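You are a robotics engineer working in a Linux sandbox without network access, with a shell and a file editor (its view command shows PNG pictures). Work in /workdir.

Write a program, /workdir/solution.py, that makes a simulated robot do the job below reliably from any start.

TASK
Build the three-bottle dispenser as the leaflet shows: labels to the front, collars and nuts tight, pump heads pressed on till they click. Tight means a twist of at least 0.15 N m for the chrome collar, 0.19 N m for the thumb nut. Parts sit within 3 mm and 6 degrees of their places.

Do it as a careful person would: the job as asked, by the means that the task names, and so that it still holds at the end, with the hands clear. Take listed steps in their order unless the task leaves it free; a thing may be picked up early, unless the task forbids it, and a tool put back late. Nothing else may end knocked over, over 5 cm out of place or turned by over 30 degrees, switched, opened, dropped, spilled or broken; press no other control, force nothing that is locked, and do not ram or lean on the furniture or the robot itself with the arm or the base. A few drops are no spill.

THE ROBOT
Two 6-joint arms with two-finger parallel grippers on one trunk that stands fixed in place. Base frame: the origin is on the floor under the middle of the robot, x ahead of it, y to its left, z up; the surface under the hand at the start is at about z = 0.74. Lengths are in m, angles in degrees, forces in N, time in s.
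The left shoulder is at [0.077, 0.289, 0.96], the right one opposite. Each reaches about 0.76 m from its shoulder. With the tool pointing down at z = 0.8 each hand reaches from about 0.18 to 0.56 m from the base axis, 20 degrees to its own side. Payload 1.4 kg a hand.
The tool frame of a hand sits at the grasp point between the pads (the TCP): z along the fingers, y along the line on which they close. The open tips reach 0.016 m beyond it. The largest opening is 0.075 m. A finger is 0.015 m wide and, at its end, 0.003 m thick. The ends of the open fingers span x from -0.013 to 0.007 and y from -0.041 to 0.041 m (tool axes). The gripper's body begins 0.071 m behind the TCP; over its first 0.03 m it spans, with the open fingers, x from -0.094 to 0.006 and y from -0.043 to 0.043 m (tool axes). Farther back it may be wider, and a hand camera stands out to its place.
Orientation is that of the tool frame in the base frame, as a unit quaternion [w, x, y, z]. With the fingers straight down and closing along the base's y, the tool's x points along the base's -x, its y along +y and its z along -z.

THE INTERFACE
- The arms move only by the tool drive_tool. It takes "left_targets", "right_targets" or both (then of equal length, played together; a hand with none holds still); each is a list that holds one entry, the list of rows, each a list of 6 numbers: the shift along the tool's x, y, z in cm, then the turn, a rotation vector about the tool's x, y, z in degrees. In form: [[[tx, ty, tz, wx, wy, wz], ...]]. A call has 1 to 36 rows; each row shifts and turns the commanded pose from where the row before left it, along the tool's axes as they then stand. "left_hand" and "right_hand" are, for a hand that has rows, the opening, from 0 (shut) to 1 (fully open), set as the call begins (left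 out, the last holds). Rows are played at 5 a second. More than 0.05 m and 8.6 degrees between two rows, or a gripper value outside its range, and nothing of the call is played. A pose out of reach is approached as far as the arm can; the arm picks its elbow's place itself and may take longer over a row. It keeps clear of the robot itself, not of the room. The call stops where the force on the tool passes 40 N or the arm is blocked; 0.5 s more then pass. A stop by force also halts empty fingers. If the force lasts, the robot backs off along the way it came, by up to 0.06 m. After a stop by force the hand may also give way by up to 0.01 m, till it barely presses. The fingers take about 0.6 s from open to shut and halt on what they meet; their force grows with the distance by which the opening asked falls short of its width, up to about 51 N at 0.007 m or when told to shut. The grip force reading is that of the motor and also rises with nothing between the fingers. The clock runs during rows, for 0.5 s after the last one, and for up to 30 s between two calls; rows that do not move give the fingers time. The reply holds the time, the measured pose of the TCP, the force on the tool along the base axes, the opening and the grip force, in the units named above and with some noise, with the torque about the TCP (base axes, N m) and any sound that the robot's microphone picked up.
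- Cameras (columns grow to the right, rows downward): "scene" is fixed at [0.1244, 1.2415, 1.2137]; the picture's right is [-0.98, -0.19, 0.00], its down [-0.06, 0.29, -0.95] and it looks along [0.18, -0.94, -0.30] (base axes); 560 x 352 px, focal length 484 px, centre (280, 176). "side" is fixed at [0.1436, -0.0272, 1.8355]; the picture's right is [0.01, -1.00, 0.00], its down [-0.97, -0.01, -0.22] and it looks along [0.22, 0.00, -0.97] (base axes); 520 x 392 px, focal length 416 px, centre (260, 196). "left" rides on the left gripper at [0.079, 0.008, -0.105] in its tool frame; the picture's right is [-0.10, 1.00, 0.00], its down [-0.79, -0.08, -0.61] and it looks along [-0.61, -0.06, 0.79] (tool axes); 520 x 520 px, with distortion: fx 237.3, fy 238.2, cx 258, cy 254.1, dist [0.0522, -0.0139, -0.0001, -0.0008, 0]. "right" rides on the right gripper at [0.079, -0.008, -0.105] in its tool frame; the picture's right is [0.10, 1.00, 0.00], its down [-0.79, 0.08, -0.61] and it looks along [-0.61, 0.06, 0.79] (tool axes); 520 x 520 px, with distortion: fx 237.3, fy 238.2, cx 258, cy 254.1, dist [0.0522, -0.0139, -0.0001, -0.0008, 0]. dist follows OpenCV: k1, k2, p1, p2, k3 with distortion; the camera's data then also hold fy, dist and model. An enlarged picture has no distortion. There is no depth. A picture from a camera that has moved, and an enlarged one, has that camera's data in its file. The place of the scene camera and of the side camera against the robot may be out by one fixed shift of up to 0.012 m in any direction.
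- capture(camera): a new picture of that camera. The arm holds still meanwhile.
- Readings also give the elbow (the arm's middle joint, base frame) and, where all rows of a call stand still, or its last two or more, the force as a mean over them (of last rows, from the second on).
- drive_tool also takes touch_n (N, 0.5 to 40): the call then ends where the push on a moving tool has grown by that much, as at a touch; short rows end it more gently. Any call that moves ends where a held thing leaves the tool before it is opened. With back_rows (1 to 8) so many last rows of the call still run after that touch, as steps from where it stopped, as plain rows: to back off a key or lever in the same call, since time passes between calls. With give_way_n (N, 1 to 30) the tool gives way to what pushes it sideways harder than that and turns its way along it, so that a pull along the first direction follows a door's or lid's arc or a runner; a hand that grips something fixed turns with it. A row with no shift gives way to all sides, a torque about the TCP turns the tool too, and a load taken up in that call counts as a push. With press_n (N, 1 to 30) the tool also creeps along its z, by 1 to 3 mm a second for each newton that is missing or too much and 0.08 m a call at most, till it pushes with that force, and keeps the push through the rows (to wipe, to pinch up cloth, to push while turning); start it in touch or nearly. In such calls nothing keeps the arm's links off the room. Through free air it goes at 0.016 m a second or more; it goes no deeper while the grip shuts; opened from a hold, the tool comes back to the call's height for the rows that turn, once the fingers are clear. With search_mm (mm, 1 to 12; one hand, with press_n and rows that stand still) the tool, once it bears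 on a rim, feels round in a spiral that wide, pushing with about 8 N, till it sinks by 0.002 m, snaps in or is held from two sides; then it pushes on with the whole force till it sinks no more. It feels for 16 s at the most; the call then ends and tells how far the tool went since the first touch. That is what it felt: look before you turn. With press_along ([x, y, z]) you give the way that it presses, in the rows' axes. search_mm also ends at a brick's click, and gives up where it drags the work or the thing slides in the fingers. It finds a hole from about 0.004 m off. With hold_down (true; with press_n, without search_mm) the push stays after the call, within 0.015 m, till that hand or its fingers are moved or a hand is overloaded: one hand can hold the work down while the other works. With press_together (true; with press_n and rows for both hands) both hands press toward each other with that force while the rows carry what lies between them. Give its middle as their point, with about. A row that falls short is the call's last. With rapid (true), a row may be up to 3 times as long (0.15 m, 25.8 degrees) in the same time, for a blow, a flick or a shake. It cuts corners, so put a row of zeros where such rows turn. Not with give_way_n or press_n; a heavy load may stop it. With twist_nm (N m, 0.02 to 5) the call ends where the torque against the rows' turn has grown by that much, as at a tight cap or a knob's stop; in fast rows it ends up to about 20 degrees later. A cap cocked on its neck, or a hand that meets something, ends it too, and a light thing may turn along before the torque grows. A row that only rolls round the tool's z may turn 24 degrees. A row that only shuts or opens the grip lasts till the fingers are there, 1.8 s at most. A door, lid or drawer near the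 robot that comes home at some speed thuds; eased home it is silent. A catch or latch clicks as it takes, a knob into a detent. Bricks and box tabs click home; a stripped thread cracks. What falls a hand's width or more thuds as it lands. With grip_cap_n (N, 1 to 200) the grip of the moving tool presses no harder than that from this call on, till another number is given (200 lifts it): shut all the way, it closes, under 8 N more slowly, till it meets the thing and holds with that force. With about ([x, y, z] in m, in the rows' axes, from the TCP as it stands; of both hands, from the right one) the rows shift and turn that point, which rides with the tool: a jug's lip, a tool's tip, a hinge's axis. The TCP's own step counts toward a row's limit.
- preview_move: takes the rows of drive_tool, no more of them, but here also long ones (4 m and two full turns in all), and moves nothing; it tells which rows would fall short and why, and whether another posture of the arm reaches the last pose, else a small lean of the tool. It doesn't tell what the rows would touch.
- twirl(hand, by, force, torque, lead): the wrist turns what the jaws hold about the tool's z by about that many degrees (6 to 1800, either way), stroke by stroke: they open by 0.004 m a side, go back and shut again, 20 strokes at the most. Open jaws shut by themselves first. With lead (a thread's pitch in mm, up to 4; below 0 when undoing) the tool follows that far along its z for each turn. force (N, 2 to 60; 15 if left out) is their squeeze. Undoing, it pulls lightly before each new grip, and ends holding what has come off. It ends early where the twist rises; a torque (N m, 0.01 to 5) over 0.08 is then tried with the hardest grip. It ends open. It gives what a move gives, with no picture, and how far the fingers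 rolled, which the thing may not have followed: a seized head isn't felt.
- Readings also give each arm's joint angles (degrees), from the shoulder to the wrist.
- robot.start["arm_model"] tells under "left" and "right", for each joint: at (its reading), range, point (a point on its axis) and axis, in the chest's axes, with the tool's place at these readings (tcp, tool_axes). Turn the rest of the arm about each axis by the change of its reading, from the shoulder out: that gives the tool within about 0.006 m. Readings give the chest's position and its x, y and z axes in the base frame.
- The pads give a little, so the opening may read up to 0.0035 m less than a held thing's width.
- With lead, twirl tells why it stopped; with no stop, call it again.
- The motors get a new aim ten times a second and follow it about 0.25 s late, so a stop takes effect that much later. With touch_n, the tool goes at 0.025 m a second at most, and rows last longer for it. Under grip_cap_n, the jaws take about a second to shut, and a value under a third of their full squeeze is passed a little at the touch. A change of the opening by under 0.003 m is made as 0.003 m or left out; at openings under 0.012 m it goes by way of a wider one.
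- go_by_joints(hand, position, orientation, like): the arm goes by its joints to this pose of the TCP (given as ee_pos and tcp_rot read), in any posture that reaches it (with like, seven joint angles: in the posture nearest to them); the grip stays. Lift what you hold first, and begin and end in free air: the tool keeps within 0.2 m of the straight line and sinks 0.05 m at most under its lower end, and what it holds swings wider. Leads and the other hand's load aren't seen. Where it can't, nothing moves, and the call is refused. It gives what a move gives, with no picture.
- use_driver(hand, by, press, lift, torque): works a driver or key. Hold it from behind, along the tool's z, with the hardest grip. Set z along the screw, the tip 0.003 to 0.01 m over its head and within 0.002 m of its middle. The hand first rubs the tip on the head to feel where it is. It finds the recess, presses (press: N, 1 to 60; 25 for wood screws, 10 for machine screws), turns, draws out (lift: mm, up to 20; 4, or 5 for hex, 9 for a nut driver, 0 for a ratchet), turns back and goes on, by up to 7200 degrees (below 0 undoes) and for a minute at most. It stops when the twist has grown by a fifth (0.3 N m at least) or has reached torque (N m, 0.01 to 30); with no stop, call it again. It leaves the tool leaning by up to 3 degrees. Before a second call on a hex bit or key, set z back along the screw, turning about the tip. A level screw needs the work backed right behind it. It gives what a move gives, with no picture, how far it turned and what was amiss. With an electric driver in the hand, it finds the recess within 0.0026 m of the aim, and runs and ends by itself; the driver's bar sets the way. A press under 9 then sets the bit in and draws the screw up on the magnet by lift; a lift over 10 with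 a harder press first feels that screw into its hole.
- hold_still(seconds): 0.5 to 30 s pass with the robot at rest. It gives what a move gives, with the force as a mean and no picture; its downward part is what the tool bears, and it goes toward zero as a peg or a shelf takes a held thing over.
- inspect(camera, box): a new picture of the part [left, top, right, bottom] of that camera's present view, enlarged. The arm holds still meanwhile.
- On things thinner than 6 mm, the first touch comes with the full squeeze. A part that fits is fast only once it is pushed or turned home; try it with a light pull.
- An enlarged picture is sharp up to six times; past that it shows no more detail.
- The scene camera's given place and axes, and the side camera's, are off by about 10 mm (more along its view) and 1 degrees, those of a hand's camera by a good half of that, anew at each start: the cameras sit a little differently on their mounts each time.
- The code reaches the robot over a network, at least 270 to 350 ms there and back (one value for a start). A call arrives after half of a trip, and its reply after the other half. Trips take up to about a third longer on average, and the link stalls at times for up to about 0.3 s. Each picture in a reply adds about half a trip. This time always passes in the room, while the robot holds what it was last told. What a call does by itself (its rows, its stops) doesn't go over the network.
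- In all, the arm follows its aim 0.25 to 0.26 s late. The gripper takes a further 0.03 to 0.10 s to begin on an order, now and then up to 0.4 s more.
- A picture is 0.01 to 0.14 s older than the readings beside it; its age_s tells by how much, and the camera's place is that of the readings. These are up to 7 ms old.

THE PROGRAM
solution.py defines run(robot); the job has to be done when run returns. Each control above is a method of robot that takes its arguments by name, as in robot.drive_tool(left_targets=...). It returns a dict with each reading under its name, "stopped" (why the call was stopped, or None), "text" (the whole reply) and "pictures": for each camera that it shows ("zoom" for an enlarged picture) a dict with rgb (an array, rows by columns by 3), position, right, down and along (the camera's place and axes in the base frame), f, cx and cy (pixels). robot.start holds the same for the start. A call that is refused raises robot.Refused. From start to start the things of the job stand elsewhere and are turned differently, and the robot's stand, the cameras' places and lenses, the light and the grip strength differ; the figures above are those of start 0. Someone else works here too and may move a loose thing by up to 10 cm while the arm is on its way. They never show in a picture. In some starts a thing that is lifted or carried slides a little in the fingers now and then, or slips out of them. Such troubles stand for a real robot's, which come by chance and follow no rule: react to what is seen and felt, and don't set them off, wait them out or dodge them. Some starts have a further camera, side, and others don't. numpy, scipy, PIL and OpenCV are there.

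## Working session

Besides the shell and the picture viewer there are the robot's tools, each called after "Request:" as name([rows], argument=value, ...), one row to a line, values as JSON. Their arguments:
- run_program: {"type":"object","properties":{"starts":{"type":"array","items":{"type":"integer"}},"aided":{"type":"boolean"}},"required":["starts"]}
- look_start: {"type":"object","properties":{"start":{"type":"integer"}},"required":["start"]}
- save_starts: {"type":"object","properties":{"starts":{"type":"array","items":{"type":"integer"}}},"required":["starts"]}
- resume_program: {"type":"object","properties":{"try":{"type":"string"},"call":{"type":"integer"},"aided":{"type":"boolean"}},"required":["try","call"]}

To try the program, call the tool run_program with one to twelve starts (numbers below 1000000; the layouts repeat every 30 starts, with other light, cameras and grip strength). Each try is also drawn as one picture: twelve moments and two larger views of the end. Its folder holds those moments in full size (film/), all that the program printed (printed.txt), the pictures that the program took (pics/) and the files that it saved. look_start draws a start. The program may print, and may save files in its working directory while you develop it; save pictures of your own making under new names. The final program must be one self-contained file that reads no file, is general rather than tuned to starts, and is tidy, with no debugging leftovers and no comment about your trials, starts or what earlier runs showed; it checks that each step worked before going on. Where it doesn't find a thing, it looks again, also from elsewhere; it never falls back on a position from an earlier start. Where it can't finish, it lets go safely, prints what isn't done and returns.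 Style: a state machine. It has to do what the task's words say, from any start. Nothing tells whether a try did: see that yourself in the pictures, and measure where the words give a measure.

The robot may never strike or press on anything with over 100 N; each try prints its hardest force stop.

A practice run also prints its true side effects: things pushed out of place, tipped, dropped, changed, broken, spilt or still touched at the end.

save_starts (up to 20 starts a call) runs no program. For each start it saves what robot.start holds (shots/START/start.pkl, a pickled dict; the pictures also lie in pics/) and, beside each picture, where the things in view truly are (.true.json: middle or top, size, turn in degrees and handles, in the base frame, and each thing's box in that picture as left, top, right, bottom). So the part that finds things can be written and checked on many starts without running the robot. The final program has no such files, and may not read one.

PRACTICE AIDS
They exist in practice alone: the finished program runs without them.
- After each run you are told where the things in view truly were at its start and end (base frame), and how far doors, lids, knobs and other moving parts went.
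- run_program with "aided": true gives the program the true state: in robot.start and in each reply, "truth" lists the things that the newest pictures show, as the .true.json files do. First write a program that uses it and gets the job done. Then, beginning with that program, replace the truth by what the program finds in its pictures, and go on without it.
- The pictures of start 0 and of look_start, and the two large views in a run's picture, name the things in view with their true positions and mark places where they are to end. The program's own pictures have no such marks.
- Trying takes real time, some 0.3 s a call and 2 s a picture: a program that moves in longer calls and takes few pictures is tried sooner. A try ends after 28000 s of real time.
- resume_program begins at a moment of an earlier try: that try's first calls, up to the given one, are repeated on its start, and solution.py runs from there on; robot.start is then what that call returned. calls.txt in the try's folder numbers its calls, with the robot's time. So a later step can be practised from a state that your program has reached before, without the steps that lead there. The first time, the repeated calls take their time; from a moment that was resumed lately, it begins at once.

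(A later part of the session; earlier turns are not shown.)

```bash
cd /workdir && cat src/30_vision* src/40_kinematics*
```

```text
# -------------------------------------------------------------------------------- vision

def sample(image, pixels):
    """The image's values at these pixels (an array of any shape, by 2); zero outside of it."""
    flat = pixels.reshape(-1, 2).astype(np.float32)
    padded = np.resize(flat, (len(flat) // 512 + 1, 512, 2))
    values = cv2.remap(image, padded, None, cv2.INTER_LINEAR).reshape(-1, *image.shape[2:])
    return values[:len(flat)].reshape(pixels.shape[:-1] + image.shape[2:])


def hidden(eye, points, bodies):
    """Which points the bodies, each a pose and a list of solids, hide from the eye."""
    covered = np.zeros(len(points), bool)
    for frame, solids in bodies:
        back = inverse(frame)
        for solid in solids:
            covered |= solid.hides(carry(back, eye), carry(back, points), 0.7 * MM)
    return covered


class View:
    """A picture with its lens. Its pose is the camera's as read, until the arm corrects it."""

    def __init__(self, picture):
        axes = np.array([picture['right'], picture['down'], picture['along']]).T
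        self.pose = pose(picture['position'], Rotation.from_matrix(axes).as_matrix())
        self.focal = np.array([picture['f'], picture.get('fy', picture['f'])])
        self.centre = np.array([picture['cx'], picture['cy']]) - 0.5
        self.dist = np.array(picture.get('dist', np.zeros(5)), float)
        self.rgb = np.ascontiguousarray(picture['rgb'])
        self.size = np.array(self.rgb.shape[1::-1])
        self.light = cv2.GaussianBlur((self.rgb.astype(np.float32) / 255) ** 2, (0, 0), 0.7)
        self.hand = []

    def project(self, points):
        local = carry(inverse(self.pose), points)
        depth = np.maximum(local[..., 2], 1e-3)
        x, y = local[..., 0] / depth, local[..., 1] / depth
        square = np.minimum(x * x + y * y, 3)
        k1, k2, p1, p2 = self.dist[:4]
        gain = 1 + k1 * square + k2 * square ** 2
        return np.stack([x * gain + 2 * p1 * x * y + p2 * (square + 2 * x * x),
                         y * gain + 2 * p2 * x * y + p1 * (square + 2 * y * y)],
                        -1) * self.focal + self.centre

    def rays(self, pixels):
        """Directions through these pixels, in the camera's own axes."""
        flat = ((np.array(pixels, float) - self.centre) / self.focal).reshape(-1, 1, 2)
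        flat = cv2.undistortPoints(flat, np.eye(3), self.dist).reshape(-1, 2)
        return np.c_[flat, np.ones(len(flat))]

    def sees(self, points, others=()):
        """Which points lie in the picture, clear of the hand and of the other things."""
        pixels = self.project(points)
        inside = ((pixels > 4) & (pixels < self.size - 5)).all(1)
        return inside & ~hidden(self.pose[:3, 3], points, [*self.hand, *others])

    def scale(self, point):
        """Pixels to the metre at that point."""
        return self.focal[0] / max(carry(inverse(self.pose), point)[2], 0.02)


class Edges:
    """What a picture shows across the outline of a shape at a given pose."""

    def __init__(self, view, shape, frame, pivot, others, reach):
        local = shape.outline(carry(inverse(frame), view.pose[:3, 3]))
        points, along = carry(frame, local[:, :3]), local[:, 3:] @ frame[:3, :3].T
        seen = view.sees(points, others)
        self.share = seen.mean()
        self.local, points, along = local[seen, :3], points[seen], along[seen]
        self.pixels = view.project(points)
        slopes = np.stack([view.project(points + axis * 1e-5) - self.pixels
                           for axis in np.eye(3)], -1) / 1e-5
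        tangent = np.einsum('nij,nj->ni', slopes, along)
        tangent /= np.linalg.norm(tangent, axis=1, keepdims=True) + 1e-9
        normal = tangent[:, ::-1] * [1, -1]
        push = np.einsum('ni,nij->nj', normal, slopes)
        self.jacobian = np.c_[push, np.cross(points - pivot, push)]
        self.noise = np.hypot(0.35, 0.12 * MM * np.linalg.norm(push, axis=1))
        self.offsets = np.arange(-int(reach) - 2, int(reach) + 2.1, 0.5)
        across = self.pixels[:, None] + self.offsets[:, None] * normal[:, None]
        profile = sum(sample(view.light, across + side * tangent[:, None])
                      for side in (-1.5, 0, 1.5)) / 3
        self.offsets = self.offsets[2:-2]
        change = profile[:, 4:] - profile[:, :-4]
        self.slope = np.linalg.norm(change, axis=2)
        self.contrast = np.linalg.norm(change / (profile[:, 4:] + profile[:, :-4] + 0.03), axis=2)

    def scores(self, twists, slack):
        """How well the outline would lie on edges after each of these small moves."""
        strength = (self.contrast / (self.contrast + 0.15)).astype(np.float32)
        strength = cv2.dilate(strength, np.ones((1, 2 * int(slack) + 1)))
        strength = cv2.GaussianBlur(strength, (4 * int(slack) + 3, 1), 0)
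        index = np.round((twists @ self.jacobian.T - self.offsets[0]) * 2).astype(int)
        index = np.clip(index, 0, len(self.offsets) - 1)
        return strength[np.arange(len(strength)), index].sum(1)

    def nearest(self, reach):
        """For each point, the offset of the edge beside it and whether it is distinct."""
        slope = self.slope
        peak = (slope[:, 1:-1] >= slope[:, :-2]) & (slope[:, 1:-1] > slope[:, 2:])
        merit = peak * np.sqrt(self.contrast[:, 1:-1]) * np.exp(
            -0.5 * (self.offsets[1:-1] / reach) ** 2)
        rows, best = np.arange(len(slope)), merit.argmax(1) + 1
        before, top, after = (slope[rows, best + shift] for shift in (-1, 0, 1))
        offset = self.offsets[best] + 0.25 * (before - after) / np.minimum(
            before - 2 * top + after, -1e-9)
        return offset, (merit.max(1) > 0) & (self.contrast[rows, best] > 0.045)


class Fit:
    """The pose of a shape that puts its outline on the edges in a picture.

    spread holds, as columns, the moves (shift and turn about the pivot) by which the guess may
    be off, each one standard deviation long. quality is the share of the visible outline that
    found its edge.
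    """

    def __init__(self, view, shape, guess, spread, others=(), pivot=None):
        self.view, self.shape, self.guess, self.others = view, shape, guess, others
        self.spread = np.diag(spread) if np.ndim(spread) == 1 else spread
        self.spread = self.spread[:, self.spread.any(0)]
        self.pivot = guess[:3, 3] if pivot is None else pivot
        self.pose, self.quality, self.share, self.count = guess, 0.0, 0.0, 0
        self.amounts = np.zeros(self.spread.shape[1])
        edges = self.edges(2)
        if len(edges.local) < 12:
            return
        width = np.percentile(np.linalg.norm(edges.jacobian @ self.spread, axis=1), 85)
        self.search(1.5 * width)
        self.search(min(1.5 * width, 9 * np.median(edges.noise)))
        self.refine()

    def edges(self, reach):
        twist = self.spread @ self.amounts
        self.pose = pose(twist[:3]) @ about(self.pivot, twist[3:]) @ self.guess
        return Edges(self.view, self.shape, self.pose, self.pivot + twist[:3], self.others, reach)

    def search(self, width):
        """Tries many moves of about this many pixels, and narrows down on the best."""
        edges, size = self.edges(min(2.4 * width + 3, 110)), len(self.amounts)
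        slope, random = edges.jacobian @ self.spread, np.random.default_rng(0)
        best, count = np.zeros((1, size)), len(slope)
        if not count:
            return
        for share in (1, 0.35, 0.2, 0.12, 0.07):
            scatter = np.linalg.cholesky(np.linalg.inv(
                2 * slope.T @ slope / count / (share * width) ** 2 + np.eye(size) / 4))
            pool = np.repeat(best, 1000 // len(best), 0)
            pool += random.normal(size=pool.shape) @ scatter.T * random.random((len(pool), 1))
            score = edges.scores(pool @ self.spread.T, 0.3 * share * width) / count
            score -= 0.004 * ((pool + self.amounts) ** 2).sum(1)
            best = pool[np.argsort(-score)[:25]]
        self.amounts = self.amounts + best[0]

    def refine(self):
        for loose in (6, 4, 3, 2, 1.5, 1.5):
            edges = self.edges(12)
            if len(edges.local) < 12:
                self.quality = 0.0
                return
            offset, distinct = edges.nearest(1 + loose * np.median(edges.noise))
            slope = edges.jacobian @ self.spread
            change = np.zeros(len(self.amounts))
            for _ in range(4):
                miss = (offset - slope @ change) / edges.noise
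                weight = distinct / edges.noise ** 2 / (1 + (miss / loose) ** 2) ** 2 / 4
                normal = slope.T @ (weight[:, None] * slope) + np.eye(len(change))
                change = np.linalg.solve(normal, slope.T @ (weight * offset) - self.amounts)
            self.amounts = self.amounts + change
        self.information = edges.jacobian.T @ (weight[:, None] * edges.jacobian)
        self.matched = distinct & (np.abs(miss) < 2.5)
        self.local, self.share = edges.local, edges.share
        self.quality, self.count = self.matched.mean(), self.matched.sum()
        self.twist = self.spread @ self.amounts
        self.edges(2)


def fingertip(light, expected, inward, scale):
    """The pixel of a fingertip's inner corner, or None if it does not stand out clearly."""
    reach, fine = int(16 * MM * scale), 8
    corner = np.maximum(expected.round().astype(int) - reach, 0)
    patch = light[corner[1]:corner[1] + 2 * reach, corner[0]:corner[0] + 2 * reach]
    patch = cv2.resize(patch, None, fx=fine, fy=fine, interpolation=cv2.INTER_CUBIC)
    dark, bright = np.percentile(patch[-fine:], 5), np.median(patch)
    labels = cv2.connectedComponents((patch < 0.6 * dark + 0.4 * bright).astype(np.uint8))[1]
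    rows, columns = np.nonzero(labels == labels[-1, patch[-1].argmin()])
    across = columns[rows == rows.min() + int(1.5 * MM * scale * fine)]
    if rows.min() == 0 or not len(across) or not 3.2 < np.ptp(across) / fine / scale / MM < 5:
        return None
    edge = inward * ((inward * across).max() + 0.5)
    return corner + (np.array([edge + 0.5, rows.min()]) / fine - 0.5)


# ---------------------------------------------------------------------------- kinematics

SHOULDERS = {'left': np.array([0.06, 0.3, 0.96]), 'right': np.array([0.06, -0.3, 0.96])}
JOINT_AXES = np.array([[0, 0, 1], [0, 1, 0], [0, 1, 0], [0, 1, 0], [-1, 0, 0], [0, 0, -1]], float)
JOINT_POINTS = np.array([[0, 0, 0], [0.02, 0, 0], [0.02, 0, 0.264], [0.265, 0, 0.324],
                         [0.265, 0, 0.25], [0.265, 0, 0.25]])
JOINT_ZERO = np.array([0, 0, 90, 90, 0, 0]) * DEG
TOOL_AT_ZERO = pose((0.221, 0, 0.0837), hand_axes(0, 0))
JOINT_LOW = np.array([-120, -60, 27, -80, -75, -114]) * DEG
JOINT_HIGH = np.array([120, 114, 168, 86, 75, 114]) * DEG
UPPER_ARM, FOREARM, FOREARM_BEND = 0.264, np.hypot(0.245, 0.06), np.arctan2(0.06, 0.245)


def forward(side, joints):
    frame = pose(SHOULDERS[side])
    for axis, point, angle in zip(JOINT_AXES, JOINT_POINTS, joints - JOINT_ZERO):
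        frame = frame @ about(point, axis * angle)
    return frame @ TOOL_AT_ZERO


def joints_for(side, tool):
    """The joint angles for a tool pose; out of reach, the elbow comes out straight."""
    wrist = carry(tool, (-0.044, 0, -0.1663)) - SHOULDERS[side]
    base = np.arctan2(wrist[1], wrist[0])
    axes = rotation(-UP * base) @ tool[:3, :3]
    swing, pitch = np.arcsin(np.clip(-axes[1, 2], -1, 1)), np.arctan2(axes[0, 2], -axes[2, 2])
    out = np.hypot(*wrist[:2]) - 0.02 - 0.074 * np.sin(pitch)
    high = wrist[2] + 0.074 * np.cos(pitch)
    bend = np.arccos(np.clip((out ** 2 + high ** 2 - UPPER_ARM ** 2 - FOREARM ** 2)
                             / (2 * UPPER_ARM * FOREARM), -1, 1))
    shoulder = np.arctan2(out, high) - np.arctan2(FOREARM * np.sin(bend),
                                                  UPPER_ARM + FOREARM * np.cos(bend))
    elbow = bend + FOREARM_BEND
    roll = np.arctan2(*(hand_axes(0, pitch, -swing).T @ axes)[1::-1, 0])
    return np.array([base, shoulder, elbow, np.pi - pitch - shoulder - elbow, swing, roll])


def bending(joints):
    """Rough moments of the arm's weight about its joints, in N m."""
    upper = np.sin(joints[1])
    fore = np.sin(joints[1] + joints[2] - FOREARM_BEND)
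    hand = np.sin(joints[1:4].sum())
    wrist = 1.6 * hand * np.cos(joints[4]) - 0.25 * np.cos(joints[1:4].sum()) * np.cos(joints[5])
    elbow = wrist + 5 * fore
    return np.array([0, elbow + 8.5 * upper, elbow, wrist,
                     -0.4 * np.sin(joints[4]) + 0.25 * np.sin(joints[5]), 0])


class Calibration:
    """Where a hand's camera truly is, given what the motors read. A Kalman filter learns the
    joints' offsets and sag, the seat of the arm and of the camera, and the joints' play, which
    only holds near the last posture."""

    OFFSET, SAG, BASE, MOUNT, PLAY = (slice(6 * i, 6 * i + 6) for i in range(5))
    DOUBT = np.r_[np.array([1, 1, 1, 2.5, 2, 2]) * DEG,
                  np.array([0, 0.08, 0.1, 0.6, 0.6, 0]) * DEG,
                  0.03, 0.03, 0.008, 0.6 * DEG, 0.8 * DEG, 3 * DEG,
                  [5 * MM] * 3, [1.2 * DEG] * 3,
                  np.array([0.22, 0.1, 0.1, 0.2, 0.2, 0.2]) * DEG]

    def __init__(self, side, mount):
        self.side, self.mount = side, mount
        self.values = np.zeros(30)
        self.covariance = np.diag(self.DOUBT ** 2)
        self.posture = np.zeros(6)

    def nearness(self, joints):
        return np.exp(-(np.linalg.norm(joints - self.posture) / (40 * DEG)) ** 2)

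    def seat(self, values):
        shoulder = pose(SHOULDERS[self.side])
        return shoulder @ step(values[self.BASE]) @ inverse(shoulder)

    def error(self, joints, values):
        return (values[self.OFFSET] + values[self.SAG] * bending(joints)
                + values[self.PLAY] * self.nearness(joints))

    def tool(self, joints, values=None):
        values = self.values if values is None else values
        return self.seat(values) @ forward(self.side, joints + self.error(joints, values))

    def camera(self, joints, values=None):
        values = self.values if values is None else values
        return self.tool(joints, values) @ self.mount @ step(values[self.MOUNT])

    def joints(self, tool):
        """What the motors read when the tool truly has this pose."""
        true = joints_for(self.side, inverse(self.seat(self.values)) @ tool)
        return true - self.error(true - self.error(true, self.values), self.values)

    def moved_to(self, joints):
        """A copy for a look from this posture, where the play is unknown again."""
        moved, keep = copy.copy(self), np.ones(30)
        keep[self.PLAY] = 0
        moved.values, moved.posture = self.values * keep, joints
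        moved.covariance = (self.covariance * np.outer(keep, keep)
                            + np.diag((1 - keep) * self.DOUBT ** 2))
        return moved

    def slopes(self, pivot):
        """How the world seems to shift, and to turn about the pivot, with each value."""
        camera, centre = self.camera(self.posture), pose(pivot)
        return np.array([twist_of(inverse(centre) @ camera @ inverse(
            self.camera(self.posture, self.values + unit * 1e-5)) @ centre) / 1e-5
            for unit in np.eye(30)]).T

    def learn(self, slopes, twist, information):
        expected = slopes @ self.covariance @ slopes.T
        gain = self.covariance @ slopes.T @ np.linalg.inv(expected)
        left = np.linalg.inv(np.linalg.inv(expected) + information)
        self.values = self.values + gain @ twist
        self.covariance = self.covariance - gain @ (expected - left) @ gain.T

    def learn_fingertips(self, views, opening):
        """Sets the camera right against the fingers. They stand still in these pictures while
        what lies behind them changes. Returns whether they were made out."""
        view, light = views[0], np.max([view.light.max(2) for view in views], 0)
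        tips = np.array([(FINGERTIP + (0, opening / 2, 0)) * (1, side, 1) for side in (-1, 1)])

        def expected(values):
            view.pose = self.mount @ step(values[self.MOUNT])
            return view.project(tips).ravel()

        found = [fingertip(light, pixel, inward, view.scale(tips[0]))
                 for pixel, inward in zip(expected(self.values).reshape(2, 2), (1, -1))]
        if any(pixel is None for pixel in found):
            return False
        slopes = np.array([expected(self.values + unit * 1e-5) - expected(self.values)
                           for unit in np.eye(30)]).T / 1e-5
        gain = self.covariance @ slopes.T @ np.linalg.inv(
            slopes @ self.covariance @ slopes.T + np.eye(4) * (0.15 * MM * view.scale(tips[0])) ** 2)
        self.values = self.values + gain @ (np.ravel(found) - expected(self.values))
        self.covariance = self.covariance - gain @ slopes @ self.covariance
        return True
```

```bash
cd /workdir && cat src/50_arm* src/60_world* src/65_find*
```

```text
# ---------------------------------------------------------------------------------- arms

RUN_UP = np.array([1.1, 0, 0, 0, 1.4, 1.4]) * DEG
RISE = 0.012


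class Trouble(Exception):
    """A step did not work as it should."""


def strain(joints):
    """Grows as joints near their limits, and is infinite beyond them."""
    room = np.minimum(joints - JOINT_LOW, JOINT_HIGH - joints)
    return np.exp(-room / (10 * DEG)).sum() if room.min() > 2 * DEG else np.inf


class Arm:
    """Moves a hand to true poses, making up for the calibration."""

    def __init__(self, robot, side):
        self.robot, self.side = robot, side
        self.read(robot.start)
        self.aim = self.joints      # the posture that was asked for last
        self.lens = View(robot.start['pictures'][side])
        self.calibration = Calibration(side, inverse(forward(side, self.joints)) @ self.lens.pose)

    def read(self, reply):
        turn = Rotation.from_quat(np.roll(reply[self.side + '_tcp_rot'], -1))
        self.joints = joints_for(self.side, pose(reply[self.side + '_ee_pos'], turn.as_matrix()))
        self.opening = reply[self.side + '_gripper_width']
        self.torque = np.array(reply[self.side + '_wrist_torque'])
        self.stopped, self.heard = reply.get('stopped'), str(reply.get('heard', ''))

    @property
    def tool(self):
        return self.calibration.tool(self.joints)

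    @property
    def azimuth(self):
        return np.arctan2(-self.tool[0, 1], self.tool[1, 1])

    def posture(self, tool):
        return self.calibration.joints(tool)

    def follow(self, path, opening=None, rest=2, **options):
        """Plays a list of postures and rests for some rows. Returns whether it was stopped."""
        path, pace = [self.aim, *path], 2.9 if options.get('rapid') else 1
        tools = [forward(self.side, self.aim)]
        for joints in path[1:]:
            tools += line_between(tools[-1], forward(self.side, joints), pace * 0.048, pace * 8.5 * DEG)
        rows = [(twist_of(inverse(last) @ tool) / np.repeat([0.01, DEG], 3)).tolist()
                for last, tool in zip(tools, tools[1:])] + [[0.0] * 6] * rest
        if opening is not None:
            options[self.side + '_hand'] = float(min(opening / FULL_OPENING, 1))
        for first in range(0, len(rows), 36):
            options[self.side + '_targets'] = [rows[first:first + 36]]
            self.read(self.robot.drive_tool(**options))
            if self.stopped:
                break
        self.aim = self.joints if self.stopped or 'press_n' in options else path[-1]
        return bool(self.stopped)

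    def line(self, start, goal, stride):
        return [self.posture(tool) for tool in line_between(start, goal, stride, 5 * DEG)]

    def move(self, goal, stride=0.012, **options):
        """Goes straight to a pose. Returns whether it was stopped."""
        return self.follow(self.line(self.calibration.tool(self.aim), goal, stride), **options)

    def arrive(self, goal, rise=RISE, way=None, opening=None):
        """Comes down to a pose from above, always by the same run-up of the joints, so that their
        friction and play come out the same each time. way leads to the top of the descent."""
        top = lifted(goal, rise)
        if way is None:
            way = self.line(self.calibration.tool(self.aim), top, 0.015)
        path = way[:-1] + [way[-1] - RUN_UP / 2] + [way[-1] - RUN_UP] * 2 + [way[-1]]
        if self.follow(path + self.line(top, goal, 0.008), opening):
            raise Trouble('the %s hand met something' % self.side)
        self.aim = self.joints

    def press(self, force, seconds, **options):
        """Pushes straight down."""
        lower = forward(self.side, self.posture(lifted(self.tool, -0.03)))
        way = carry(inverse(forward(self.side, self.joints)), lower[:3, 3])
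        self.follow([], rest=int(5 * seconds), press_n=force,
                    press_along=(way / np.linalg.norm(way)).tolist(), **options)

    def grip(self, opening, force=200):
        self.follow([], opening, rest=5 if opening == 0 else 2, grip_cap_n=force)

    def holds(self, kind):
        return -4 * MM < self.opening - kind.width < 2 * MM

    def window(self, points):
        """The square of the camera's picture that holds these points."""
        self.lens.pose = self.calibration.camera(self.joints)
        pixels, size = self.lens.project(points), self.lens.size.min()
        half = np.clip(np.ptp(pixels, axis=0).max() * 0.56 + 10, size / 12, size / 2 - 1)
        middle = np.clip((pixels.min(0) + pixels.max(0)) / 2, half, size - half)
        return np.r_[middle - half, middle + half].astype(int).tolist()

    def look(self, points=None, window=None):
        """A picture from the hand's camera: all of it, or enlarged on the points or the window."""
        if points is None and window is None:
            view = View(self.robot.capture(camera=self.side)['pictures'][self.side])
        else:
            reply = self.robot.inspect(camera=self.side, box=window or self.window(points))
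            view = View(reply['pictures']['zoom'])
        self.joints = joints_for(self.side, view.pose @ inverse(self.calibration.mount))
        return self.correct(view)

    def correct(self, view):
        view.pose = self.calibration.camera(self.joints)
        view.hand = hand_solids(self.tool, self.opening)
        return view


# --------------------------------------------------------------------------------- world

class Kind:
    """How a kind of part is found and handled. Sizes are given in millimetres.

    tone: the test of its colour; yaws: the turns in which it looks different; foot: its height
    over the table as it is laid out;
    width: across the grip; floor: the lowest that the fingers may reach on it; draw: how far it is
    lifted to come free; seat: its height on the stand; slack: how much higher it rests before it
    is screwed or pressed home; drop: how far over its seat it is clear of everything.
    """

    def __init__(self, name, shape, tone, yaws, width, floor, draw, seat, drop, slack=0, foot=0):
        self.name, self.shape, self.tone, self.yaws = name, shape, tone, yaws
        self.width, self.floor, self.draw, self.seat, self.drop, self.slack, self.foot = np.array(
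            [width, floor, draw, seat, drop, slack, foot]) * MM
        self.keyed = len(yaws) > 1
        self.points = np.vstack([solid.surface(9 * MM) for solid in shape.solids])
        shown = self.points[self.points[:, 2] >= 0.7 * self.points[:, 2].max()]
        self.skin = 0.8 * shown + 0.2 * shown.mean(0)


def vivid(saturation, value):
    return saturation > 0.3 and value > 0.35


def pale(saturation, value):
    return saturation < 0.55 and value > 0.35


def dark(saturation, value):
    return saturation < 0.5 and value < 0.45


BOTTLE = Kind('bottle', bottle_shape(), vivid, range(0, 90, 8),
              width=23.8, floor=87.5, draw=30, seat=6, drop=18)
PUMP = Kind('pump', pump_shape(), pale, [0],
            width=14, floor=71, draw=80, seat=36, drop=68, foot=6)
COLLAR = Kind('collar', collar_shape(), pale, [0],
              width=31.6, floor=2.5, draw=25, seat=94.7, drop=39, slack=6.3)
PLATE = Kind('plate', plate_shape(), pale, range(-90, 90, 3),
             width=50, floor=-4, draw=30, seat=92, drop=42, foot=12)
NUT = Kind('nut', nut_shape(), vivid, [0],
           width=25.8, floor=4, draw=25, seat=96, drop=15, slack=7.3)
HEAD = Kind('head', head_shape(), dark, range(0, 360, 10),
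            width=26, floor=8, draw=25, seat=124, drop=14, slack=7)
KINDS = (BOTTLE, PUMP, COLLAR, PLATE, NUT, HEAD)
SCREWED = {COLLAR: 3.2, NUT: 6.1}       # with the turns that they take
SPARE = 0.014                           # the fingers open by this much more than a part's width
HOVER = 0.025                           # a hand stops this far above for a look
STOPOVER = 1.0                          # the cost of putting a part down on the way
PAD = np.array([-1, 0, 10]) * MM        # the point between the pads that meets a part's axis


class Thing:
    def __init__(self, shape, frame, kind=None, colour=None):
        self.shape, self.pose, self.kind, self.colour = shape, frame, kind, colour
        self.merit = 0.0                    # how well it was seen
        self.label_known = kind is not BOTTLE
        corners = np.vstack([solid.corners for solid in shape.solids])
        self.low, self.high = corners.min(0), corners.max(0)

    def corners(self):
        return carry(self.pose, box_corners(*zip(self.low, self.high)))

    def gap(self, points):
        """The least distance to the points; infinite if they are all far off."""
        local = carry(inverse(self.pose), points)
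        local = local[((local > self.low - 0.04) & (local < self.high + 0.04)).all(1)]
        return min(solid.gap(local).min(initial=np.inf) for solid in self.shape.solids)


def part(kind, frame, colour=None):
    return Thing(kind.shape, frame, kind, colour)


def crowding(points, things, scale):
    """Grows as the points come within some times scale of things or of the table."""
    gaps = np.array([thing.gap(points) for thing in things] + [points[:, 2].min() - TABLE + 2 * MM])
    return np.exp(-gaps / scale).sum() + 100 * np.sum(gaps < 0.5 * MM)


def grasp(kind, frame, azimuth, pitch, roll=0.0):
    """The tool's pose for holding a part that stands at this pose."""
    axes = hand_axes(azimuth, pitch, roll)
    height = kind.floor + (6 * np.cos(pitch) + 7 * np.sin(pitch)) * MM
    return pose(carry(frame, UP * height) - axes @ PAD, axes)


def viewpoint(target, axes, forward_angle, side_angle, reach):
    """The tool's pose from which its camera sees the target at these angles from the fingers."""
    sight = np.array([-np.tan(forward_angle), np.tan(side_angle), 1])
    return pose(target - axes @ (EYE + reach * sight / np.linalg.norm(sight)), axes)


def postures_between(side, start, end):
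    """Postures from start (left out) to end, each within one row of the one before."""
    middle = forward(side, (start + end) / 2)
    way = sum(np.abs(twist_of(inverse(middle) @ forward(side, joints))) for joints in (start, end))
    count = int(max(np.linalg.norm(way[:3]) / 0.025, np.linalg.norm(way[3:]) / (5.5 * DEG))) + 1
    return list(np.linspace(start, end, count + 1)[1:])


def route(arm, goal, points, things):
    """The postures that take the hand, and what it holds, to a pose by a low, clear way."""
    start, best = arm.tool, (np.inf, None)
    higher = max(start[2, 3], goal[2, 3])
    for height in (0, higher, higher + 0.03, higher + 0.06, higher + 0.1, higher + 0.15):
        stops = [arm.aim]
        for tool in (start, goal):
            if height > tool[2, 3] + 0.005:
                stops.append(np.clip(arm.posture(lifted(tool, height - tool[2, 3])),
                                     JOINT_LOW + 6 * DEG, JOINT_HIGH - 6 * DEG))
        stops.append(arm.posture(goal))
        path = sum((postures_between(arm.side, *pair) for pair in zip(stops, stops[1:])), [])
        checked = np.vstack([path, (np.array([arm.aim] + path[:-1]) + path) / 2])
        cost = 0.01 * len(path) + sum(
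            crowding(carry(arm.calibration.tool(joints), points), things, 8 * MM)
            for joints in checked)
        best = min(best, (cost, path), key=lambda option: option[0])
        if best[0] < 0.01 * len(path) + 0.05:
            break
    if best[0] >= 100:
        raise Trouble('no clear way for the %s hand' % arm.side)
    return best[1]


def lookouts(arm, target, things, reach=0.3, pitch=40, seed=0):
    """Clear poses of the tool from which its camera sees the target."""
    random, found = np.random.default_rng(seed), []
    heading = np.arctan2(*(target - SHOULDERS[arm.side])[1::-1])
    for _ in range(300):
        azimuth, lean, roll, ahead, aside = random.uniform(
            (-85, 0, -15, 0, -15), (85, pitch, 15, 18, 15)) * DEG
        tool = viewpoint(target, hand_axes(heading + azimuth, lean, roll), ahead, aside,
                         reach + random.uniform(-0.04, 0.04))
        if (strain(arm.posture(tool)) < 0.7
                and crowding(carry(tool, OPEN_HAND), things, 10 * MM) < 0.2):
            found.append(tool)
    return found


def varied(arm, tools, count):
    """Some of these poses: a middling one, then those with the most unlike postures."""
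    if not tools:
        return []
    postures = np.array([arm.posture(tool) for tool in tools])
    chosen = [np.linalg.norm(postures - postures.mean(0), axis=1).argmin()]
    while len(chosen) < min(count, len(tools)):
        chosen.append(np.linalg.norm(postures[:, None] - postures[chosen], axis=2).min(1).argmax())
    return [tools[index] for index in chosen[:1] + sorted(chosen[1:], key=lambda i: postures[i, 5])]
# ------------------------------------------------------------------------ finding things

HUES = {'orange': 31, 'green': 90, 'blue': 207}


def colour_at(view, points):
    """The nearest hue's name, the saturation and the brightness (against the whole picture's)
    that the picture shows at these points."""
    rgb = np.median(sample(view.rgb, view.project(points)), 0).astype(np.float32)
    hue, saturation, value = cv2.cvtColor(rgb[None, None], cv2.COLOR_RGB2HSV)[0, 0]
    return (min(HUES, key=lambda name: abs(HUES[name] - hue)), saturation,
            value / np.percentile(view.rgb.max(2), 75))


class Scan:
    """A picture laid flat over a square of the table, to look for shapes as seen from above."""

    MARGIN = 0.14

    def __init__(self, view, centre, reach, cell):
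        self.view, self.cell, self.levels = view, cell, {}
        self.margin, count = int(self.MARGIN / cell), int((reach + self.MARGIN) / cell)
        self.grid = centre[:2] + cell * np.moveaxis(np.mgrid[-count:count, -count:count], 0, 2)

    def level(self, height):
        """The edges at a height, as complex numbers: their strength at twice their angle."""
        if height not in self.levels:
            pixels = self.view.project(np.dstack([self.grid, np.full(self.grid.shape[:2], height)]))
            flat = np.log(sample(self.view.light, pixels) + 0.015)
            along_x, along_y = np.gradient(flat, axis=(0, 1))
            edges = -((along_x + 1j * along_y) ** 2).sum(2)
            edges *= ((pixels > 8) & (pixels < self.view.size - 8)).all(2)
            self.levels[height] = ndimage.gaussian_filter(edges / (np.abs(edges) + 0.02), 0.8)
        return self.levels[height]

    def score(self, shape, frame):
        """For each cell, how well the shape would lie on edges if it stood there."""
        plan = shape.outline(carry(inverse(frame), UP * 1000))
        points, along = carry(frame, plan[:, :3]), plan[:, 3:] @ frame[:3, :3].T
        flat = np.flatnonzero(np.abs(along[:, 2]) < 0.5)
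        flat, size = flat[::len(flat) // 150 + 1], len(self.grid) - 2 * self.margin
        total = np.zeros((size, size), np.complex64)
        for point, (x, y, _) in zip(points[flat], along[flat]):
            row, column = self.margin + np.round(point[:2] / self.cell).astype(int)
            edges = self.level(round(point[2] / (4 * MM)) * 4 * MM)
            total += edges[row:row + size, column:column + size] * complex(x, -y) ** 2
        return total.real / len(flat)

    def find(self, shape, frames, count):
        """The likeliest poses. Each is one of these frames, moved over the table."""
        scores = np.array([self.score(shape, frame) for frame in frames])
        best = scores.max(0)
        peaks = np.argwhere((best == ndimage.maximum_filter(best, 11)) & (best > 0.15))
        return [pose((*self.grid[self.margin + row, self.margin + column], 0))
                @ frames[scores[:, row, column].argmax()]
                for row, column in sorted(peaks, key=lambda peak: -best[tuple(peak)])[:count]]


def spot_stand(view, centre):
    """The stand's fit in a picture and the colours of its pockets' tags, or None."""
    frames = [upright(UP * TABLE, yaw * DEG) for yaw in range(-88, 90, 4)]
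    tags = [np.mgrid[-33:-28:2, y - 21:y + 22:2, 24:25].reshape(3, -1).T * MM for y in POCKETS]
    for guess in Scan(view, centre, 0.25, 3 * MM).find(STAND, frames, 3):
        fit = Fit(view, STAND, guess, np.repeat([12 * MM, 2.5 * DEG], 3))
        colours = [colour_at(view, carry(fit.pose, tag))[0] for tag in tags]
        if fit.quality > 0.65 and view.sees(carry(fit.pose, np.vstack(tags))).mean() > 0.9:
            if set(colours) == set(HUES):
                return fit, colours
    return None


def faces(bottle):
    """A bottle's pose with each of its four sides in turn taken for the label."""
    return [bottle @ upright((0, 0, 0), quarter * 90 * DEG) for quarter in range(4)]


def facing(bottle, eye):
    """How squarely the label is turned toward the eye."""
    sight = carry(inverse(bottle), eye) - LABEL.mean(0)
    return -sight[0] / np.linalg.norm(sight)


def label_shows(view, bottle, colour, others):
    """1 if the label is where this pose has it, -1 if that side is bare, 0 if it isn't seen."""
    points = carry(bottle, LABEL)
    points = points[view.sees(points, others)]
    if facing(bottle, view.pose[:3, 3]) < 0.35 or len(points) < 0.4 * len(LABEL):
        return 0
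    hue, saturation, _ = colour_at(view, points)
    tint = saturation - 0.15 * (hue == 'orange')        # white looks warm under lamps
    return -1 if hue == colour and tint > 0.28 else int(tint < 0.2)


def spot_parts(view, centre, kinds, others):
    """The parts of these kinds that stand round a point of the table."""
    scan, found = Scan(view, centre, 0.17, 1.5 * MM), []
    for kind in kinds:
        frames = [upright(UP * (TABLE + kind.foot), yaw * DEG) for yaw in kind.yaws]
        for guess in scan.find(kind.shape, frames, 8):
            colour, saturation, value = colour_at(view, carry(guess, kind.skin))
            if not kind.tone(saturation, value):
                continue
            if kind is BOTTLE:
                guess = min(faces(guess), key=lambda face: facing(face, view.pose[:3, 3]))
            rack = [(guess, RACK.solids)] if kind is PUMP else []
            fit = Fit(view, kind.shape, guess, np.array(
                [2 * MM, 2 * MM, 2 * MM, 0, 0, 4 * DEG * kind.keyed]), others + rack)
            if fit.quality > 0.64 and fit.share > (0.45 if rack else 0.75):
                found.append(part(kind, fit.pose, colour if kind is BOTTLE else None))
                found[-1].merit = fit.quality ** 2 * fit.count * fit.share
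    return found


def apart(things):
    """Of things that would be in one another's place, only the one that was seen best."""
    kept = []
    for thing in sorted(things, key=lambda thing: -thing.merit):
        points = carry(thing.pose, thing.kind.points)
        if all(other.gap(points) > 3 * MM for other in kept):
            kept.append(thing)
    return kept
```

```bash
cd /workdir && cat src/70_plan* src/75_bench*
```

```text
# ------------------------------------------------------------------------------ planning

AZIMUTHS = wrap(np.arange(24) * 15 * DEG)
SWING = 8 * DEG             # a screwing hand turns this far in a row


def leans(kind):
    """The pitches and rolls that the hand may have on a part."""
    if kind is PLATE:
        return [(pitch * DEG, roll * DEG) for pitch in (-20, -10, 0, 10, 20, 30)
                for roll in (-15, -10, -5, 0, 5, 10, 15)]
    return [(pitch * DEG, 0.0) for pitch in (0, 8, 16, 23, 30, 36, 42)]


def sides(kind):
    """Which of the azimuths, counted from a part's own x, it can be gripped from."""
    across = np.abs(np.sin(AZIMUTHS))
    return across > 0.99 if kind is PLATE else across < (0.51 if kind is HEAD else 2)


def effort(arm, kind, frame, rise, things, azimuths):
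    """For each lean and azimuth, how awkward it is to hold a part here and rise from here."""
    points = hand_points(kind.width + SPARE)
    marks = carry(frame, np.vstack([circle_points(0.016, kind.floor + z, count=6) for z in (0, 0.012)]))
    near = [thing for thing in things if thing.shape is DECK or thing.shape is EASEL
            or distance(thing.pose, frame) < 0.35]
    bodies = [(thing.pose, thing.shape.solids) for thing in near]
    table = np.full((len(leans(kind)), len(AZIMUTHS)), np.inf)
    for row, (pitch, roll) in enumerate(leans(kind)):
        for column in np.flatnonzero(azimuths):
            tool = grasp(kind, frame, yaw_of(frame) + AZIMUTHS[column], pitch, roll)
            cost = strain(arm.posture(tool)) + strain(arm.posture(lifted(tool, rise)))
            if cost < np.inf:
                unseen = hidden(carry(tool, EYE), marks, bodies).mean()
                table[row, column] = (
                    cost + (pitch / (45 * DEG)) ** 2 + (roll / (12 * DEG)) ** 2
                    + 2 * crowding(carry(tool, points), near, 4 * MM)
                    + 2 * crowding(carry(lifted(tool, rise / 2), points), near, 4 * MM)
                    + 8 * unseen ** 2)
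    return table


class Plan:
    """One hand takes a part, by the best grasp in a table of efforts, to a goal: its seat on the
    stand or a stop on the way."""

    def __init__(self, arm, thing, table, goal, seated):
        self.row, self.column = np.unravel_index(table.argmin(), table.shape)
        self.arm, self.thing, self.cost = arm, thing, table.min()
        self.goal, self.seated = goal, seated
        self.origin = thing.pose        # where the part was taken from
        self.in_place = False           # whether it sits on its seat already and need not be lifted
        self.sighted = False            # whether the stand was seen from over the goal
        self.setbacks = 0

    def grasp(self):
        frame = self.thing.pose
        return grasp(self.thing.kind, frame, yaw_of(frame) + AZIMUTHS[self.column],
                     *leans(self.thing.kind)[self.row])

    @property
    def drop(self):
        return self.thing.kind.drop if self.seated else self.thing.kind.draw

    @property
    def slack(self):
        return self.thing.kind.slack if self.seated else 0.0


def sweep(arm, kind, seat, azimuth, pitch, things):
    """How far the hand can swing round a screwed part, either way from this azimuth."""
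    points = hand_points(kind.width + SPARE)

    def free(angle):
        tool = grasp(kind, seat, angle, pitch)
        return (max(strain(arm.posture(lifted(tool, rise))) for rise in (0, 0.012)) < 0.9
                and crowding(carry(tool, points), things, 4 * MM) < 0.6)

    ends = []
    for way in (1, -1):
        count = next((count for count in range(3, 12)
                      if not free(azimuth + way * (count + 1) * SWING)), 12)
        ends.append(azimuth + way * count * SWING)
    return ends


def free_spot(stand, arms, things):
    """A bare place on the table near the stand, handy for these arms."""
    ring = np.vstack([circle_points(radius, 0.012, count=12) for radius in (0.02, 0.05)])
    spots = [stand.pose @ pose((x, y, 0)) for x in np.arange(-0.15, 0.06, 0.025)
             for y in np.arange(-0.3, 0.31, 0.025)]

    def cost(spot):
        reach = np.array([distance(spot, pose(SHOULDERS[arm.side])) for arm in arms])
        return (np.mean(((reach - 0.35) / 0.12) ** 2) + np.exp((0.24 - spot[0, 3]) / 0.03)
                + 3 * crowding(carry(spot, ring), things, 10 * MM))

    return min(spots, key=cost)


def placing_effort(arm, kind, seat, things):
    table = effort(arm, kind, seat, kind.drop + HOVER, things, sides(kind))
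    if kind in SCREWED:
        table = (table + np.roll(table, 2, 1) + np.roll(table, -2, 1)) / 2
    return table


def plan_in_place(arms, thing, seat, things):
    """The easiest way to take hold again of a part that sits on its seat."""
    kind = thing.kind
    if not kind.keyed:
        thing.pose = pose(thing.pose[:3, 3], seat[:3, :3])
    plans = [Plan(arm, thing, placing_effort(arm, kind, thing.pose, things), seat, True)
             for arm in arms]
    for plan in plans:
        plan.in_place = True
    return plans


def plan_transfer(arms, choice, seat, stand, things):
    """Ways to bring one of these like parts to the seat, or to a stop from where it is easier."""
    kind = choice[0].kind
    everywhere = np.ones(len(AZIMUTHS), bool)
    placing, best_side, plans = {}, {}, []
    for arm in arms:
        table = placing_effort(arm, kind, seat, [thing for thing in things if thing not in choice])
        best_side[arm] = table.argmin(1)
        placing[arm] = table if kind.keyed else table.min(1, keepdims=True) * everywhere
    picking = {(arm, thing): effort(arm, kind, thing.pose, max(kind.draw, HOVER),
                                    [other for other in things if other is not thing], sides(kind))
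               for arm in arms for thing in choice}
    for (arm, thing), table in picking.items():
        plan = Plan(arm, thing, table + placing[arm], seat, True)
        if not kind.keyed:
            turn = AZIMUTHS[best_side[arm][plan.row]] - AZIMUTHS[plan.column]
            plan.goal = seat @ upright((0, 0, 0), turn)
        plans.append(plan)
    (first, thing), table = min(picking.items(), key=lambda item: item[1].min())
    second = min(arms, key=lambda arm: placing[arm].min())
    least = table.min() + placing[second].min() + STOPOVER
    if kind not in (PUMP, PLATE) and least < min(plan.cost for plan in plans):
        spot = free_spot(stand, (first, second), things)
        others = [other for other in things if other is not thing]
        there = {arm: effort(arm, kind, spot, kind.draw, others, everywhere)
                 for arm in {first, second}}
        for shift, turn in enumerate(AZIMUTHS):
            plan = Plan(first, thing, table + np.roll(there[first], -shift, 1),
                        spot @ upright((0, 0, 0), turn), False)
            plan.cost += STOPOVER + (np.roll(there[second], -shift, 1) + placing[second]).min()
            plans.append(plan)
    return plans
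# ------------------------------------------------------------------ looking and handling

class Bench:
    """What is known of the table, and the looks and moves that keep it up to date.

    The stand, where it was first seen, fixes the frame in which everything else is placed.
    """

    def __init__(self, robot):
        self.arms = [Arm(robot, side) for side in SHOULDERS]
        self.arm = self.arms[0]         # the working arm
        self.deck, self.stand = Thing(DECK, np.eye(4)), None
        self.furniture = [self.deck, Thing(UNSEEN, np.eye(4))]
        self.loose, self.built = [], []
        self.load = None                # the part in the working hand
        self.held = None                # its pose in the tool's frame

    def things(self, *left_out):
        return [thing for thing in self.furniture + self.loose + self.built if thing not in left_out]

    def bodies(self, *left_out):
        """What may be in the way of a look."""
        return [(thing.pose, thing.shape.solids) for thing in self.things(*left_out)
                if thing.shape not in (UNSEEN, EASEL)]

    def park(self, arm):
        outward = np.sign(SHOULDERS[arm.side][1])
        rest = pose((0.3, 0.46 * outward, 0.99), hand_axes(0.5 * outward, 0))
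        if distance(arm.tool, rest) > 0.02:
            self.arm = arm
            self.travel(rest, FULL_OPENING)

    def use(self, arm):
        """Makes this the working arm, and takes the other out of its way."""
        self.park(next(other for other in self.arms if other is not arm))
        self.arm = arm

    def travel(self, goal, opening=None):
        points = hand_points(max(self.arm.opening, opening or 0))
        if self.load:
            points = np.vstack([points, carry(self.held, self.load.kind.points)])
        way = route(self.arm, lifted(goal, RISE), points, self.things(self.load))
        self.arm.arrive(goal, way=way, opening=opening)

    def tour(self, target, count, **options):
        """Takes the open hand to one lookout on the target after another."""
        for tool in varied(self.arm, lookouts(self.arm, target, self.things(), **options), count):
            self.travel(tool, FULL_OPENING)
            yield tool

    def look_for_stand(self):
        """Searches the table for the stand. Returns its fit and the colours of its pockets."""
        for x, y in ((0.45, 0), (0.45, 0.15), (0.45, -0.15), (0.33, 0), (0.57, 0)):
            target = np.array([x, y, TABLE])
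            for _ in self.tour(target, 3, reach=0.38, pitch=20):
                found = spot_stand(self.arm.look(), target)
                if found:
                    return found
        raise Trouble('the stand is nowhere to be seen')

    def sight_stand(self):
        """Sets the working arm's calibration right by a look at the stand, if it is in sight."""
        arm, view, stand = self.arm, self.arm.look(), self.stand
        self.follow_load()
        trial = arm.calibration.moved_to(arm.joints)
        slopes, view.pose = trial.slopes(stand.pose[:3, 3]), trial.camera(arm.joints)
        spread = np.linalg.cholesky(slopes @ trial.covariance @ slopes.T)
        fit = Fit(view, STAND, stand.pose, spread, self.bodies(stand))
        if fit.quality < (0.5 if self.built else 0.6) or fit.count < 40:
            return False
        trial.learn(slopes, fit.twist, fit.information)
        arm.calibration = trial
        self.follow_load()
        return True

    def look_over(self, centre, kinds):
        """Takes note of the loose parts that the working hand sees round a point of the table."""
        view = self.arm.look(centre + circle_points(0.14, 0.02))
        fixed = [thing for thing in self.things(*self.loose) if thing.shape not in (UNSEEN, RACK)]
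        found = [thing for thing in spot_parts(view, centre, kinds, self.bodies(*self.loose))
                 if all(other.gap(carry(thing.pose, thing.kind.points)) > 0 for other in fixed)]
        self.loose = apart(self.loose + found)

    def measure(self, view, thing, shift, rise, turn=0.0, tilt=0.0):
        """Fits a thing anew; it may be off by so many millimetres and degrees."""
        spread = np.array([shift * MM, shift * MM, rise * MM,
                           tilt * DEG, tilt * DEG, turn * DEG * thing.kind.keyed])
        fit = Fit(view, thing.shape, thing.pose, spread, self.bodies(thing))
        if fit.quality > 0.6:
            thing.pose = fit.pose
        return fit.quality > 0.6

    def follow_load(self):
        if self.load:
            self.load.pose = self.arm.tool @ self.held

    def check_load(self, *also):
        """Makes sure that the part is in the fingers, and measures how it sits there. Returns
        the picture, which also shows the given points."""
        load = self.load
        if not self.arm.holds(load.kind):
            raise Trouble('the %s is not in the fingers' % load.kind.name)
        self.follow_load()
        view = self.arm.look(np.vstack([load.corners(), *also]))
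        self.follow_load()
        tool = self.arm.tool
        spread = np.kron(np.eye(2), tool[:3, :3]) * np.r_[
            np.array([1.5, 0.5, 1.5]) * MM, np.array([0.7, 3, 1.5]) * DEG]
        fit = Fit(view, load.shape, load.pose, spread, self.bodies(load), carry(tool, PAD))
        if fit.quality > 0.6:
            self.held, load.pose = inverse(tool) @ fit.pose, fit.pose
        return view

    def let_go(self, width):
        """Opens the fingers a little wider than this, and takes the hand straight up."""
        self.load = None
        self.arm.grip(width + 0.01)
        self.arm.move(lifted(self.arm.tool, 0.04), stride=0.01)
```

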